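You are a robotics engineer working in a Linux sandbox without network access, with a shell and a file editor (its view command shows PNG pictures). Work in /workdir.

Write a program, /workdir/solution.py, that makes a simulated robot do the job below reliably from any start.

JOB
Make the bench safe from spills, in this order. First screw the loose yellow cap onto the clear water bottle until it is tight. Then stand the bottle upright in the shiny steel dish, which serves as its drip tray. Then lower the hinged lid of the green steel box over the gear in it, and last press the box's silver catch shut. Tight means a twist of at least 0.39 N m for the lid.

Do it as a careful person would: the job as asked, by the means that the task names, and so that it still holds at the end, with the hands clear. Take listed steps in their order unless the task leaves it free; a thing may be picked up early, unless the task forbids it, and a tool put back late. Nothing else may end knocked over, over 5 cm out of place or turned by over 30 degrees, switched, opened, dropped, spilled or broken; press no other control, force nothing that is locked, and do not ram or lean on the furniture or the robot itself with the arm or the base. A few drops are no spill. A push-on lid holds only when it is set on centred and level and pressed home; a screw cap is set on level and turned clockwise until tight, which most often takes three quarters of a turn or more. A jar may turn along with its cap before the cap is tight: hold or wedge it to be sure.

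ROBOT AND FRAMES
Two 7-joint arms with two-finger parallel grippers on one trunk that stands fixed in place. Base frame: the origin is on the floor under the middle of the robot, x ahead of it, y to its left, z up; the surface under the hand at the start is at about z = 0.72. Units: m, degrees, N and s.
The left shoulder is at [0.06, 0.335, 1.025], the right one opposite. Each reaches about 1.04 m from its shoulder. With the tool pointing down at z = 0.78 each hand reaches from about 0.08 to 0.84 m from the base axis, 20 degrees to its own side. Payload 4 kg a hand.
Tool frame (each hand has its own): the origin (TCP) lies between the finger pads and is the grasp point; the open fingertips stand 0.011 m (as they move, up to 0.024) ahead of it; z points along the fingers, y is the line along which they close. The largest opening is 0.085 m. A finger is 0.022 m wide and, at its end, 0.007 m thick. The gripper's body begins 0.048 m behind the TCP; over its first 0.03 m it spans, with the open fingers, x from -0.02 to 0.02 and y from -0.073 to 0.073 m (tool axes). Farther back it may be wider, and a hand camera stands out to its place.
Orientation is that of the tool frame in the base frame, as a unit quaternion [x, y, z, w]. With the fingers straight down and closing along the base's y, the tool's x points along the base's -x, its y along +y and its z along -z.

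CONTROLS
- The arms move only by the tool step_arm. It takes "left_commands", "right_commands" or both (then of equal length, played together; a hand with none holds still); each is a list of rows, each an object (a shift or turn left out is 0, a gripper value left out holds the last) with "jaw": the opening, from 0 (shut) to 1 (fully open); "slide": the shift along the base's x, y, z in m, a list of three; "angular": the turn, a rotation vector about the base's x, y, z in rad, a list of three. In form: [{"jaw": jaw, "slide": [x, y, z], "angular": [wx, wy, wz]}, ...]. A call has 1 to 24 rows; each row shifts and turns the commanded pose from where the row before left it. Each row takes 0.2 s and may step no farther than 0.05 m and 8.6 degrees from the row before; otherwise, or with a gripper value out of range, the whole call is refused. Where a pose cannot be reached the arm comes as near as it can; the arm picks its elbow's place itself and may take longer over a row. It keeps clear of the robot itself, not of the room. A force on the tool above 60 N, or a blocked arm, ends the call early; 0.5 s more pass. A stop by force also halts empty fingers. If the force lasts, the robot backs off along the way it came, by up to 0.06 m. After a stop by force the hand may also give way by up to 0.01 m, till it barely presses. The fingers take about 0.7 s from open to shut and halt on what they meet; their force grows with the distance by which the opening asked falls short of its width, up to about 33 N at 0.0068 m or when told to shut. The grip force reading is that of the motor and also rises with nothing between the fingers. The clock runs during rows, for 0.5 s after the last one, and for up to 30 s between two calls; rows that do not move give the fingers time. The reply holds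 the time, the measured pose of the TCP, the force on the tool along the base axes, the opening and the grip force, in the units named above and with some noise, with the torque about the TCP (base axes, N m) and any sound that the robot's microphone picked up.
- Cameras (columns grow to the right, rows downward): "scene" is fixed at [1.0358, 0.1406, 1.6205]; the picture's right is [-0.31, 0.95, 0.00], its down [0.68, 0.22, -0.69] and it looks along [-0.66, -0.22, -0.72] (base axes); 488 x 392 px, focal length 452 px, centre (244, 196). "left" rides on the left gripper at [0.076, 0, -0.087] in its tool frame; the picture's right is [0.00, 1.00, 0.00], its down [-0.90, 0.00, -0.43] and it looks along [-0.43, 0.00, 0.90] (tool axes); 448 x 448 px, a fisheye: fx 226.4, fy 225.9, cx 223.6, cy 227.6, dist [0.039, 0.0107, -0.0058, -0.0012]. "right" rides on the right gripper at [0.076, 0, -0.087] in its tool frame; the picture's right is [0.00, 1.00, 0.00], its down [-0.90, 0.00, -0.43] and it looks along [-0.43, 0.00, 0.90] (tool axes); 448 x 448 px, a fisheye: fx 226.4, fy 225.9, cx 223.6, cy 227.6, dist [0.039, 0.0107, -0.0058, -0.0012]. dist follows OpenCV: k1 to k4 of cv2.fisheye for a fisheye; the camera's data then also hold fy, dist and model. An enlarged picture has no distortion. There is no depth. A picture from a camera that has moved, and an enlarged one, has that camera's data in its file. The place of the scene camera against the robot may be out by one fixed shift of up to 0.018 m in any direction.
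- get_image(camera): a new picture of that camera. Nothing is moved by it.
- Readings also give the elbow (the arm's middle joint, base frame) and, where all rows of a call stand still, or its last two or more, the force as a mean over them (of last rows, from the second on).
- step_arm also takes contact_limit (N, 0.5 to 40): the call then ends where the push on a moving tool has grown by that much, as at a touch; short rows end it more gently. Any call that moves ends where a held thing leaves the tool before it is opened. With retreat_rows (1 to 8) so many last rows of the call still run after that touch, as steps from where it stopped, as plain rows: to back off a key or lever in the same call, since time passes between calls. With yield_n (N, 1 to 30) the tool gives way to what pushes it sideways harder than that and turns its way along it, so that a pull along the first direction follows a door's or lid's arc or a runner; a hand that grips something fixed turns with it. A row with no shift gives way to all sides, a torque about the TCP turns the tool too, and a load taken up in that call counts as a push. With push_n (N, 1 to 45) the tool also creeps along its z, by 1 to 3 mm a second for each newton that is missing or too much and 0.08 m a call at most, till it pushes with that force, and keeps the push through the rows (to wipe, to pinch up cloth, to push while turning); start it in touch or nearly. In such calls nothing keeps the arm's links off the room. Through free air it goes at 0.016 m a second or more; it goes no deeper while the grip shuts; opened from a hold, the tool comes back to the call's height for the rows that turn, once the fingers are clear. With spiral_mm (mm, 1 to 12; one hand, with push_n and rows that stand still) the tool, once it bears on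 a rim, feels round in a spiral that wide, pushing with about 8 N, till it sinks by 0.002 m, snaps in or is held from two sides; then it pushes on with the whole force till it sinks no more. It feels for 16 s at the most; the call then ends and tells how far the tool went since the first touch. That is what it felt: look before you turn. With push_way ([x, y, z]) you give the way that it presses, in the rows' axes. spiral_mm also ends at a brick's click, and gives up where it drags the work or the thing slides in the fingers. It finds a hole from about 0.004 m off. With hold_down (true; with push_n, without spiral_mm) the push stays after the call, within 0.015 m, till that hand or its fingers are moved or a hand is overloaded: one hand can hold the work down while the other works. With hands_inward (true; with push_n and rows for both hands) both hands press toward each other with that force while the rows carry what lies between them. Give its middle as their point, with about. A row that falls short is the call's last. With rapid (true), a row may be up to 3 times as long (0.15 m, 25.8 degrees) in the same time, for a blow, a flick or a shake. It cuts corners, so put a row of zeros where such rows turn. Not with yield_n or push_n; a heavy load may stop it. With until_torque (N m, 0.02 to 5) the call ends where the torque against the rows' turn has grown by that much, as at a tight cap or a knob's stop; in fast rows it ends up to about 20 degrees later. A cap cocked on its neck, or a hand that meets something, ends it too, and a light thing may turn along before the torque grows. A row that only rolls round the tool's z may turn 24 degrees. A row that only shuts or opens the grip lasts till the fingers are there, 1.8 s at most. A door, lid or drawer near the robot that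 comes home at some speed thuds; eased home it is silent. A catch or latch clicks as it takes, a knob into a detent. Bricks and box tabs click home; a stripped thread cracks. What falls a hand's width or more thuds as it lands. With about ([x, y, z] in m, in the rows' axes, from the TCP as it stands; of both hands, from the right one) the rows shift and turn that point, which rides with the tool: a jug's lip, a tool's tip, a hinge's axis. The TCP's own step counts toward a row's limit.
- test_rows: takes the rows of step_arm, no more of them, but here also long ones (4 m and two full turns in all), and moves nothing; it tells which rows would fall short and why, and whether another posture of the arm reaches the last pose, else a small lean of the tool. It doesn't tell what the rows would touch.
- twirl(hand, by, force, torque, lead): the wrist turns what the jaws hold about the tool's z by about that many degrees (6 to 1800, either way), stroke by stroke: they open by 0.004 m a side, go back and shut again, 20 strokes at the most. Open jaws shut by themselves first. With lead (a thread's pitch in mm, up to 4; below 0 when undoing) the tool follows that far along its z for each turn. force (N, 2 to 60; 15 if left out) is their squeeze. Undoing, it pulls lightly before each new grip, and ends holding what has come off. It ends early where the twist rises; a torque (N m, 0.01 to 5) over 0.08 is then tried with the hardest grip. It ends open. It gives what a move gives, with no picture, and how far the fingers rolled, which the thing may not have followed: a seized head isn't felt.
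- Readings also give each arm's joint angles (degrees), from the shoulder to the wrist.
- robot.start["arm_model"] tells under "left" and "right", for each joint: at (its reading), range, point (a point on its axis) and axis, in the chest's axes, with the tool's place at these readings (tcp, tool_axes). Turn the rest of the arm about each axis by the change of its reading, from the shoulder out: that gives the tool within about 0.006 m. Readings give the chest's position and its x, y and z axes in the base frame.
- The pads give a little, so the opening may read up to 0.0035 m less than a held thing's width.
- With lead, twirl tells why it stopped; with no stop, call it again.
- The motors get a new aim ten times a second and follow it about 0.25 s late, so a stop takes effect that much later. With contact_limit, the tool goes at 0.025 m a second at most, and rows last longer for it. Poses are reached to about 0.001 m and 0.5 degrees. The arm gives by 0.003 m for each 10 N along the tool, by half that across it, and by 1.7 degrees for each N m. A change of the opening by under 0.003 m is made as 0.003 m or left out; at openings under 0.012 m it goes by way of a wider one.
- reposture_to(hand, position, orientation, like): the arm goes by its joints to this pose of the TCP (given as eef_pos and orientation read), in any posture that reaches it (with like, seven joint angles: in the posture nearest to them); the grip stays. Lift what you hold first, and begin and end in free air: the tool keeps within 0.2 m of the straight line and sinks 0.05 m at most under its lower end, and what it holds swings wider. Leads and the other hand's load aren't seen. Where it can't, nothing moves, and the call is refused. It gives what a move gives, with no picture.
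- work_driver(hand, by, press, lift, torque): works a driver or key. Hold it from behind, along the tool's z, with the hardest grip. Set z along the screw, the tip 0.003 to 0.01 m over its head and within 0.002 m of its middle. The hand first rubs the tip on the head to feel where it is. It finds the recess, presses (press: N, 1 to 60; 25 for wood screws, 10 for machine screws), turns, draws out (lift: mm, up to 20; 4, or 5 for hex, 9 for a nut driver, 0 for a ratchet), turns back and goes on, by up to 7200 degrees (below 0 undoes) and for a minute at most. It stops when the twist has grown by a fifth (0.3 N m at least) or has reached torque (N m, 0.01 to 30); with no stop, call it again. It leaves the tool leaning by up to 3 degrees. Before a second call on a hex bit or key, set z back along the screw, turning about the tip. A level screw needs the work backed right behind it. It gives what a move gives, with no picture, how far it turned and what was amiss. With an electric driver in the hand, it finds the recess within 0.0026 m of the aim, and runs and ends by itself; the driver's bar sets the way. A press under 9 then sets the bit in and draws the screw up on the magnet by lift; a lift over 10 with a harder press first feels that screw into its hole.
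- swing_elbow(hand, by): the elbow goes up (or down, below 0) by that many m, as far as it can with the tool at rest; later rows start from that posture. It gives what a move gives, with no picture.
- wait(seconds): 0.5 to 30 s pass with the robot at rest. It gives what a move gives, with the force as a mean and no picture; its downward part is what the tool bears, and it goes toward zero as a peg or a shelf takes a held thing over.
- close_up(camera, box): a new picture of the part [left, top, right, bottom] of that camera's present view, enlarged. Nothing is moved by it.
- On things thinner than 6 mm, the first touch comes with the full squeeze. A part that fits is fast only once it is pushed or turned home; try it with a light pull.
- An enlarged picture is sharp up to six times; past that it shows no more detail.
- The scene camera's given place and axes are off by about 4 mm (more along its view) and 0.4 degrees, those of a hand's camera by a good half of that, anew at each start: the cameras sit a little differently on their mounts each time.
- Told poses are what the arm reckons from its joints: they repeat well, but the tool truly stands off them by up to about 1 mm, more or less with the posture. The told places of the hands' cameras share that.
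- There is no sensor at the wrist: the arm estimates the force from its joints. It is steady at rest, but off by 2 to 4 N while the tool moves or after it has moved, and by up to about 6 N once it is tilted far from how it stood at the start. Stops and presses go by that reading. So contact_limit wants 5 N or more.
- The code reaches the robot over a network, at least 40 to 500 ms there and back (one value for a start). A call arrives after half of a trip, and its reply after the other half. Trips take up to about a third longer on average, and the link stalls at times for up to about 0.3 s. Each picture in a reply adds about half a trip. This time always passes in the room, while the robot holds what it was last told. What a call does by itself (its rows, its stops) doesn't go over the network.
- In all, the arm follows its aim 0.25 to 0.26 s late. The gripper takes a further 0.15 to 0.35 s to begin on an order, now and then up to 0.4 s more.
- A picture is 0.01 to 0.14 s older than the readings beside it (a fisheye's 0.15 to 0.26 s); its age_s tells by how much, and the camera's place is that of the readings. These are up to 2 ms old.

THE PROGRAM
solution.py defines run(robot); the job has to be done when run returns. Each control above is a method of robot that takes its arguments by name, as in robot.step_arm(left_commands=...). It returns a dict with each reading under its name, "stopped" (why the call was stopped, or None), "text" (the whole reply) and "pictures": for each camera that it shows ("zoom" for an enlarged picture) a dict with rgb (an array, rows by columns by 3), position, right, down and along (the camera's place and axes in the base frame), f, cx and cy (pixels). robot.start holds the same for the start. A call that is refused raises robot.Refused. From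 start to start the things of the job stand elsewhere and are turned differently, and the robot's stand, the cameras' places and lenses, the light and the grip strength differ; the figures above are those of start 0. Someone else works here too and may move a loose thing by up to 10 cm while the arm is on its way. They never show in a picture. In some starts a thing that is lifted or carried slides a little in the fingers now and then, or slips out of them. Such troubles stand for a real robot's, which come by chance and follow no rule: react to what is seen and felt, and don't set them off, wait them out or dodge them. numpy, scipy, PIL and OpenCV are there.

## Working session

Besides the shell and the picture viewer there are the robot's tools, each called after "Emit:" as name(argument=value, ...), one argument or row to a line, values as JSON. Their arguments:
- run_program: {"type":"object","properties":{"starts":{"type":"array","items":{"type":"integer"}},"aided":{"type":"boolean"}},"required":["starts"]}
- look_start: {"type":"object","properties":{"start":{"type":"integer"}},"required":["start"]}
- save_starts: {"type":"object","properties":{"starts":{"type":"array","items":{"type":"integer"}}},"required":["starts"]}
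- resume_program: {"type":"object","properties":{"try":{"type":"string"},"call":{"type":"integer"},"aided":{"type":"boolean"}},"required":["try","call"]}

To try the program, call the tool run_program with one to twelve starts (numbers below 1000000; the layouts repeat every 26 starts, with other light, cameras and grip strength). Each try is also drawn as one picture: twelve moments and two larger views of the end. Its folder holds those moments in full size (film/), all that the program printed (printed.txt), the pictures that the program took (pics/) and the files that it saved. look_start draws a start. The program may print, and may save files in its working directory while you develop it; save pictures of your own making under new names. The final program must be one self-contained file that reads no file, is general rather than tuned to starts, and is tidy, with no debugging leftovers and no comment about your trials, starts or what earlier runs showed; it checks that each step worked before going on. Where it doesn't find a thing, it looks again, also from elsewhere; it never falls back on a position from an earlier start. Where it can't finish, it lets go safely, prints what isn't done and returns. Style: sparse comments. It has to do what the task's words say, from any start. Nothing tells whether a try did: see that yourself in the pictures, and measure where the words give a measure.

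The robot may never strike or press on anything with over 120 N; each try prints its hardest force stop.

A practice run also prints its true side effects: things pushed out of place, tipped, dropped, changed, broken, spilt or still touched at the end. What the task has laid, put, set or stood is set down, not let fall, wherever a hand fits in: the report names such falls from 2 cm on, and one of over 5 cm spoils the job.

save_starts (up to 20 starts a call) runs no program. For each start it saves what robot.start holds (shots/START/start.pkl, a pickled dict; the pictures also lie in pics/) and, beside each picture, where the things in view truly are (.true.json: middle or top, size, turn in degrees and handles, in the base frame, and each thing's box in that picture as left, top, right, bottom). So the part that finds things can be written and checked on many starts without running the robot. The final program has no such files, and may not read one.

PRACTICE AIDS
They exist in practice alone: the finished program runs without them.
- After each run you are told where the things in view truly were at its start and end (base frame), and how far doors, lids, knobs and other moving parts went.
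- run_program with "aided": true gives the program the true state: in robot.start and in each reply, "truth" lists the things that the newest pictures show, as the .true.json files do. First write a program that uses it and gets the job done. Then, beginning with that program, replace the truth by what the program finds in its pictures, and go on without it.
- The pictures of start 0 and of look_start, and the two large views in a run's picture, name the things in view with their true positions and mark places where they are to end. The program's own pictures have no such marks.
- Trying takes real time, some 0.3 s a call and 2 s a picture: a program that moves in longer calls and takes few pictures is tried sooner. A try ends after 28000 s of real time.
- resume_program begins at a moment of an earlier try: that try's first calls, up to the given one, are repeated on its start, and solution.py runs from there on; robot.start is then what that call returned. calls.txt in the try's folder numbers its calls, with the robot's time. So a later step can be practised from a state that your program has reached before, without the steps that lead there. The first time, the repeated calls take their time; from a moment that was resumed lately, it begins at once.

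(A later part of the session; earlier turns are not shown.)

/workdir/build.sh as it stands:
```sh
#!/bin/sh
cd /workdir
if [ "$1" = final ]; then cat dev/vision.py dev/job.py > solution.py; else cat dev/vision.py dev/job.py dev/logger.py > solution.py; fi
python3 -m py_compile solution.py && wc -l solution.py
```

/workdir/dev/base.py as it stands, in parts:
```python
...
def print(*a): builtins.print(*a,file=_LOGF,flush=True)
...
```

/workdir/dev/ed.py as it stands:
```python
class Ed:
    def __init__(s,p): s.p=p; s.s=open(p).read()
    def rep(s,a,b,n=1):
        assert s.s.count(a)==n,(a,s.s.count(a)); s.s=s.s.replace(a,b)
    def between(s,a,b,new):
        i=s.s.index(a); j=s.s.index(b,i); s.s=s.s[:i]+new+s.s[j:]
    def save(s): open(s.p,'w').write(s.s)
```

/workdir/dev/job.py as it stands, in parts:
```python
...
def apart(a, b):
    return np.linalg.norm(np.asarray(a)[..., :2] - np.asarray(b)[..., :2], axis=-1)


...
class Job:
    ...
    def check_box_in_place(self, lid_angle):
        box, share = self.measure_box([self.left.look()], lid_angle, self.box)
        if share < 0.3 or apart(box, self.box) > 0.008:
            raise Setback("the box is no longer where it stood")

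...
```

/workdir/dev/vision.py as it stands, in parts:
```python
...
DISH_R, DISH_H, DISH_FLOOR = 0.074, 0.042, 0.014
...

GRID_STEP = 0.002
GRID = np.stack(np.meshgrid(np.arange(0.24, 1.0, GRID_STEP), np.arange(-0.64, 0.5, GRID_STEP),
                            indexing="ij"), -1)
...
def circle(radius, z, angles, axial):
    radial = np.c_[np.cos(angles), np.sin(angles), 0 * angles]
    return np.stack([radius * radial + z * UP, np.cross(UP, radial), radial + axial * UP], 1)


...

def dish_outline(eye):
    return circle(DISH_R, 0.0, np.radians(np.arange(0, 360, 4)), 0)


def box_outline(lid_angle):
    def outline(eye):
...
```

View /workdir/dev/o.png

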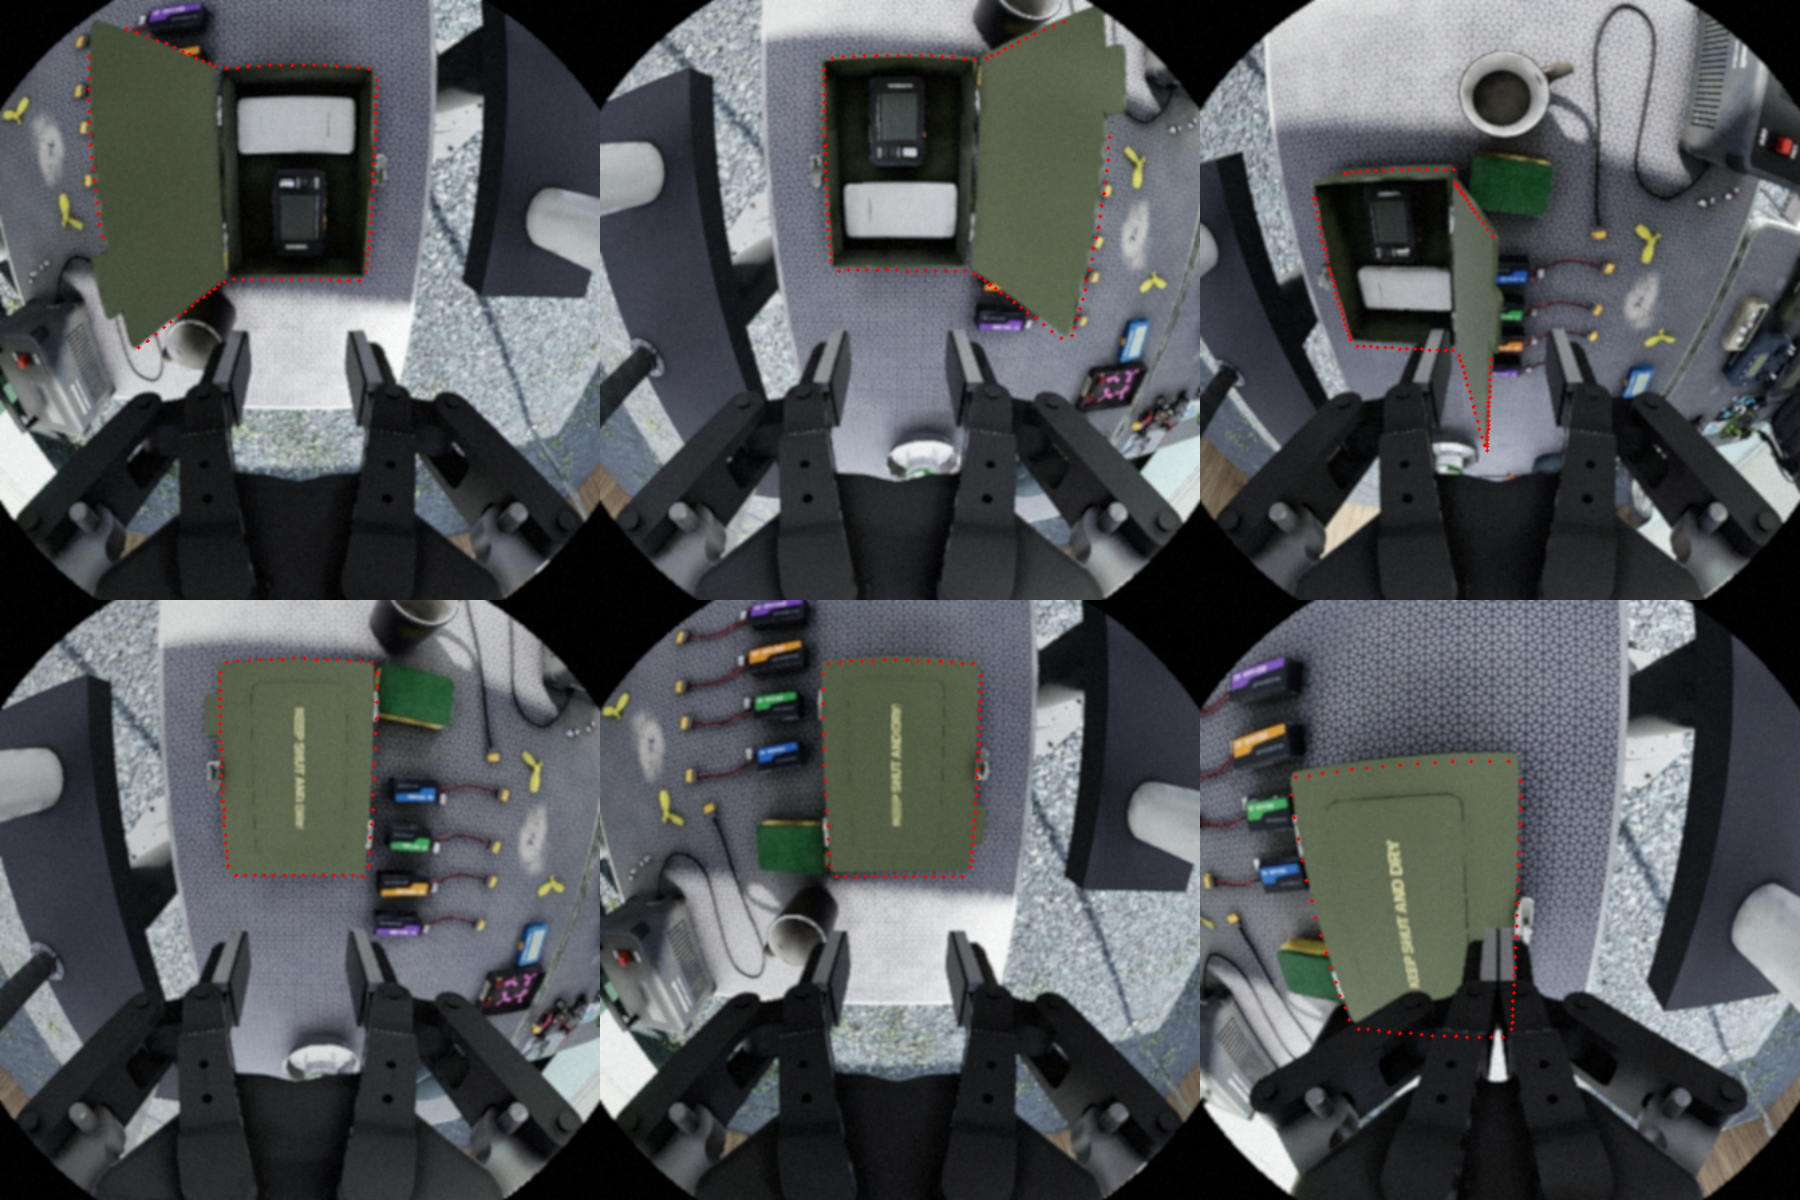

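```bash
cd /workdir/dev && cp job.py job_v29.py && cp vision.py vision_v29.py && python3 - <<'EOF'
from ed import Ed
e=Ed('job.py')
e.rep("if share < 0.3 or apart(box, self.box) > 0.008:","if share < 0.3 or apart(box, self.box) > 0.014:")
e.save()
EOF
cd /workdir && ./build.sh final && python3 - <<'EOF'
import ast,re,collections
src=open('/workdir/solution.py').read()
t=ast.parse(src)
names=set()
for n in ast.walk(t):
    if isinstance(n,(ast.FunctionDef,ast.ClassDef)):
        names.add(n.name)
        if isinstance(n,ast.FunctionDef):
            for a,d in zip(n.args.args[::-1],n.args.defaults[::-1]): 
                c=len(re.findall(r'\b%s='%a.arg,src))
                if c<2: print('default arg',n.name,a.arg,ast.unparse(d),'kw uses',c-1)
    if isinstance(n,ast.Name) and isinstance(n.ctx,ast.Store): names.add(n.id)
    if isinstance(n,ast.Attribute) and isinstance(n.ctx,ast.Store): names.add(n.attr)
for n in sorted(names):
    if len(re.findall(r'\b%s\b'%n,src))<2: print('unused',n)
print(max(map(len,src.split('\n'))))
EOF
python3 -m pyflakes solution.py 2>&1 | head; grep -n "contrast\|either_way\|within\|count=" solution.py
```

```text
1173 solution.py
default arg level yaw 0.0 kw uses 0
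default arg inside margin 2 kw uses 0
default arg band_mean spread np.pi kw uses 0
default arg band_mean bearing 0.0 kw uses 0
default arg peaks within 0.14 kw uses 0
default arg fit either_way False kw uses 0
default arg fit contrast 0.3 kw uses 0
default arg tool pitch 90 kw uses 0
default arg measure_box guess None kw uses 0
unused dish_outline
unused run
122
python3.13: No module named pyflakes
172:def peaks(score, z, least, near=None, within=0.14, count=3):
176:        score[np.linalg.norm(GRID - near[:2], axis=-1) > within] = 0
193:def line(a, b, outward, count=14):
282:def fit(pics, feature, outline, start, sigma, reaches, contrast=0.3, either_way=False):
310:            if either_way:
313:            weight = np.clip(drop[np.arange(len(best)), best] / contrast - 0.5, 0, 1)
386:    """The yaw of a tool, counted within the turn that the left wrist can make."""
607:        """Whether the right camera, from the side, sees the bottle's top within this play of its place."""
833:        """The yaw that keeps the left hand at the cap within reach and clearest of other things, at all these pitches."""
```

```bash
cd /workdir/dev && python3 - <<'EOF'
from ed import Ed
e=Ed('vision.py')
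e.rep('''def dish_outline(eye):
    return circle(DISH_R, 0.0, np.radians(np.arange(0, 360, 4)), 0)


''','')
e.rep("reaches, contrast=0.3, either_way=False):","reaches):")
e.rep('''            if either_way:
                drop, slope = np.abs(drop), np.abs(slope)
''','')
e.rep("drop[np.arange(len(best)), best] / contrast - 0.5","drop[np.arange(len(best)), best] / EDGE_CONTRAST - 0.5")
e.rep("GRID_STEP = 0.002\n","EDGE_CONTRAST = 0.3\nGRID_STEP = 0.002\n")
e.save()
e=Ed('job.py')
e.rep('"""The yaw that keeps the left hand at the cap within reach and clearest of other things, at all these pitches."""','"""The yaw that keeps the left hand at the cap in reach and clearest of other things, at all these pitches."""')
e.save()
EOF
cd /workdir && ./build.sh final; ls runs | sed 's/_start.*//' | uniq -c | tr '\n' ' '; echo; grep -H . runs/0{1[89],2*}_start*/printed.txt | grep -v "Done:" | sed 's/printed.txt//' | uniq -c | cut -c1-170 | tail -60
```

```text
1168 solution.py
      1 003       1 004       1 005       1 006       1 007       1 008       1 009       1 010       1 011       1 012       1 013       2 014       2 015       2 016       8 017       2 018       3 019       6 020       1 021       1 022       7 023       5 024       1 025      12 026       4 027      12 028      12 029 
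      1 runs/021_start17/:Letting go: the left hand cannot reach [0.465 0.007 1.08 ]
      1 runs/021_start17/:Not done: screw the cap on; stand the bottle in the dish; lower the box's lid; press the catch shut
      3 runs/023_start21/:Trying to screw the cap on: the cap does not go onto the neck
      1 runs/023_start22/:Trying to screw the cap on: the right hand cannot reach [ 0.775 -0.072  1.1  ]
      2 runs/023_start22/:Trying to screw the cap on: the right hand cannot reach [ 0.774 -0.073  1.1  ]
      1 runs/023_start22/:Trying to screw the cap on: the right hand cannot reach [ 0.772 -0.073  1.1  ]
      1 runs/023_start22/:Trying to screw the cap on: the right hand cannot reach [ 0.778 -0.069  1.1  ]
      1 runs/023_start22/:Trying to screw the cap on: the right hand cannot reach [ 0.773 -0.072  1.1  ]
      1 runs/023_start22/:Not done: screw the cap on; stand the bottle in the dish; lower the box's lid; press the catch shut
      1 runs/023_start23/:Trying to screw the cap on: the right hand cannot reach [ 0.796 -0.193  1.1  ]
      1 runs/023_start23/:Trying to screw the cap on: the right hand cannot reach [ 0.796 -0.192  1.1  ]
      1 runs/023_start23/:Trying to screw the cap on: the right hand cannot reach [ 0.796 -0.193  1.1  ]
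      1 runs/023_start23/:Trying to screw the cap on: the right hand cannot reach [ 0.796 -0.194  1.1  ]
      1 runs/023_start23/:Trying to screw the cap on: the right hand cannot reach [ 0.796 -0.192  1.1  ]
      1 runs/023_start23/:Trying to screw the cap on: the right hand cannot reach [ 0.797 -0.194  1.1  ]
      1 runs/023_start23/:Not done: screw the cap on; stand the bottle in the dish; lower the box's lid; press the catch shut
      1 runs/023_start24/:Trying to screw the cap on: the left hand was stopped in row 8 (left hand): the held thing left the tool; the commanded pose is now the measured
      1 runs/023_start26/:Trying to screw the cap on: the left hand was stopped in row 8 (left hand): the held thing left the tool; the commanded pose is now the measured
      1 runs/023_start26/:Trying to screw the cap on: the left hand cannot reach [ 0.412 -0.02   1.   ]
      1 runs/023_start26/:Trying to take the left hand clear: the left hand cannot reach [ 0.408 -0.02   1.08 ]
      1 runs/023_start26/:Trying to screw the cap on: the left hand cannot reach [ 0.406 -0.019  1.08 ]
      1 runs/023_start26/:Trying to take the left hand clear: the left hand cannot reach [ 0.403 -0.018  1.08 ]
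      1 runs/023_start26/:Trying to screw the cap on: the left hand cannot reach [ 0.401 -0.018  1.08 ]
      1 runs/023_start26/:Trying to take the left hand clear: the left hand cannot reach [ 0.398 -0.018  1.08 ]
      1 runs/023_start26/:Trying to screw the cap on: the left hand cannot reach [ 0.396 -0.017  1.08 ]
      1 runs/023_start26/:Trying to take the left hand clear: the left hand cannot reach [ 0.395 -0.017  1.08 ]
      1 runs/023_start26/:Trying to screw the cap on: the left hand was stopped in row 13 (left hand): the held thing left the tool; the commanded pose is now the measure
      1 runs/023_start26/:Not done: screw the cap on; stand the bottle in the dish; lower the box's lid; press the catch shut
      1 runs/024_start26/:Trying to screw the cap on: the left hand was stopped in row 13 (left hand): the held thing left the tool; the commanded pose is now the measure
      1 runs/025_start26/:16.5 [16.6, 16.6] [0.3, 0.6, -0.8] []
      1 runs/025_start26/:13.5 [13.7, 13.7] [0.4, 0.0, -2.6] []
      1 runs/025_start26/:10.5 [10.7, 10.7] [0.5, 0.7, -1.4] []
      1 runs/025_start26/:7.5 [7.9, 7.9] [1.8, 1.8, -1.6] []
      1 runs/025_start26/:6 [6.4, 6.4] [0.7, 0.9, -1.2] []
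      1 runs/025_start26/:5 [5.1, 5.1] [0.4, 1.0, -1.4] []
      1 runs/025_start26/:4 [4.6, 4.6] [1.4, 2.0, -1.6] []
      1 runs/025_start26/:3 [3.2, 3.2] [1.1, 1.2, -1.0] []
      1 runs/025_start26/:2 [2.2, 2.3] [0.8, 0.8, -1.6] []
      1 runs/025_start26/:1 [1.6, 1.7] [1.5, 2.0, -1.0] []
      1 runs/025_start26/:0 [-0.0, 0.0] [0.7, 1.9, -0.5] []
      1 runs/025_start26/:-1 [-0.0, -0.0] [0.9, 1.2, 0.0] []
      1 runs/026_start102/:Trying to screw the cap on: the left hand was stopped in row 10 (left hand): the held thing left the tool; the commanded pose is now the measur
      1 runs/026_start102/:Trying to screw the cap on: the left hand was stopped in row 8 (left hand): the held thing left the tool; the commanded pose is now the measure
      1 runs/026_start102/:Trying to screw the cap on: the left hand was stopped in row 11 (left hand): the held thing left the tool; the commanded pose is now the measur
      1 runs/026_start103/:Trying to screw the cap on: the left hand was stopped in row 5 (left hand): the held thing left the tool; the commanded pose is now the measure
      1 runs/026_start103/:Trying to screw the cap on: the left hand was stopped in row 13 (left hand): the held thing left the tool; the commanded pose is now the measur
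      1 runs/026_start103/:Trying to screw the cap on: the left hand was stopped in row 4 (left hand): the held thing left the tool; the commanded pose is now the measure
      1 runs/026_start105/:Trying to stand the bottle in the dish: the right hand was stopped in row 6 (right hand): the held thing left the tool; the commanded pose is n
      1 runs/026_start108/:Trying to screw the cap on: it found no way there; nothing moved
      1 runs/026_start111/:Trying to stand the bottle in the dish: the bottle does not stand upright in the dish
     11 runs/026_start111/:Trying to stand the bottle in the dish: cannot find the bottle
      1 runs/026_start111/:Not done: stand the bottle in the dish; lower the box's lid; press the catch shut
      1 runs/027_start103/:Trying to screw the cap on: the bottle does not stand on the bare bench
      1 runs/027_start103/:Trying to screw the cap on: the left hand was stopped in row 6 (left hand): the held thing left the tool; the commanded pose is now the measure
      1 runs/027_start111/:Trying to screw the cap on: the left hand was stopped in row 13 (left hand): the held thing left the tool; the commanded pose is now the measur
      1 runs/028_start120/:Trying to screw the cap on: it found no way there; nothing moved
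      1 runs/028_start123/:Trying to stand the bottle in the dish: the right hand was stopped in row 9 (right hand): the held thing left the tool; the commanded pose is n
     11 runs/028_start123/:Trying to stand the bottle in the dish: the bottle is no longer where it stood
      1 runs/028_start123/:Not done: stand the bottle in the dish; lower the box's lid; press the catch shut
      2 runs/029_start134/:Trying to lower the box's lid: the box is no longer where it stood
```

```bash
cd /workdir && ./build.sh
```

```text
1221 solution.py
```

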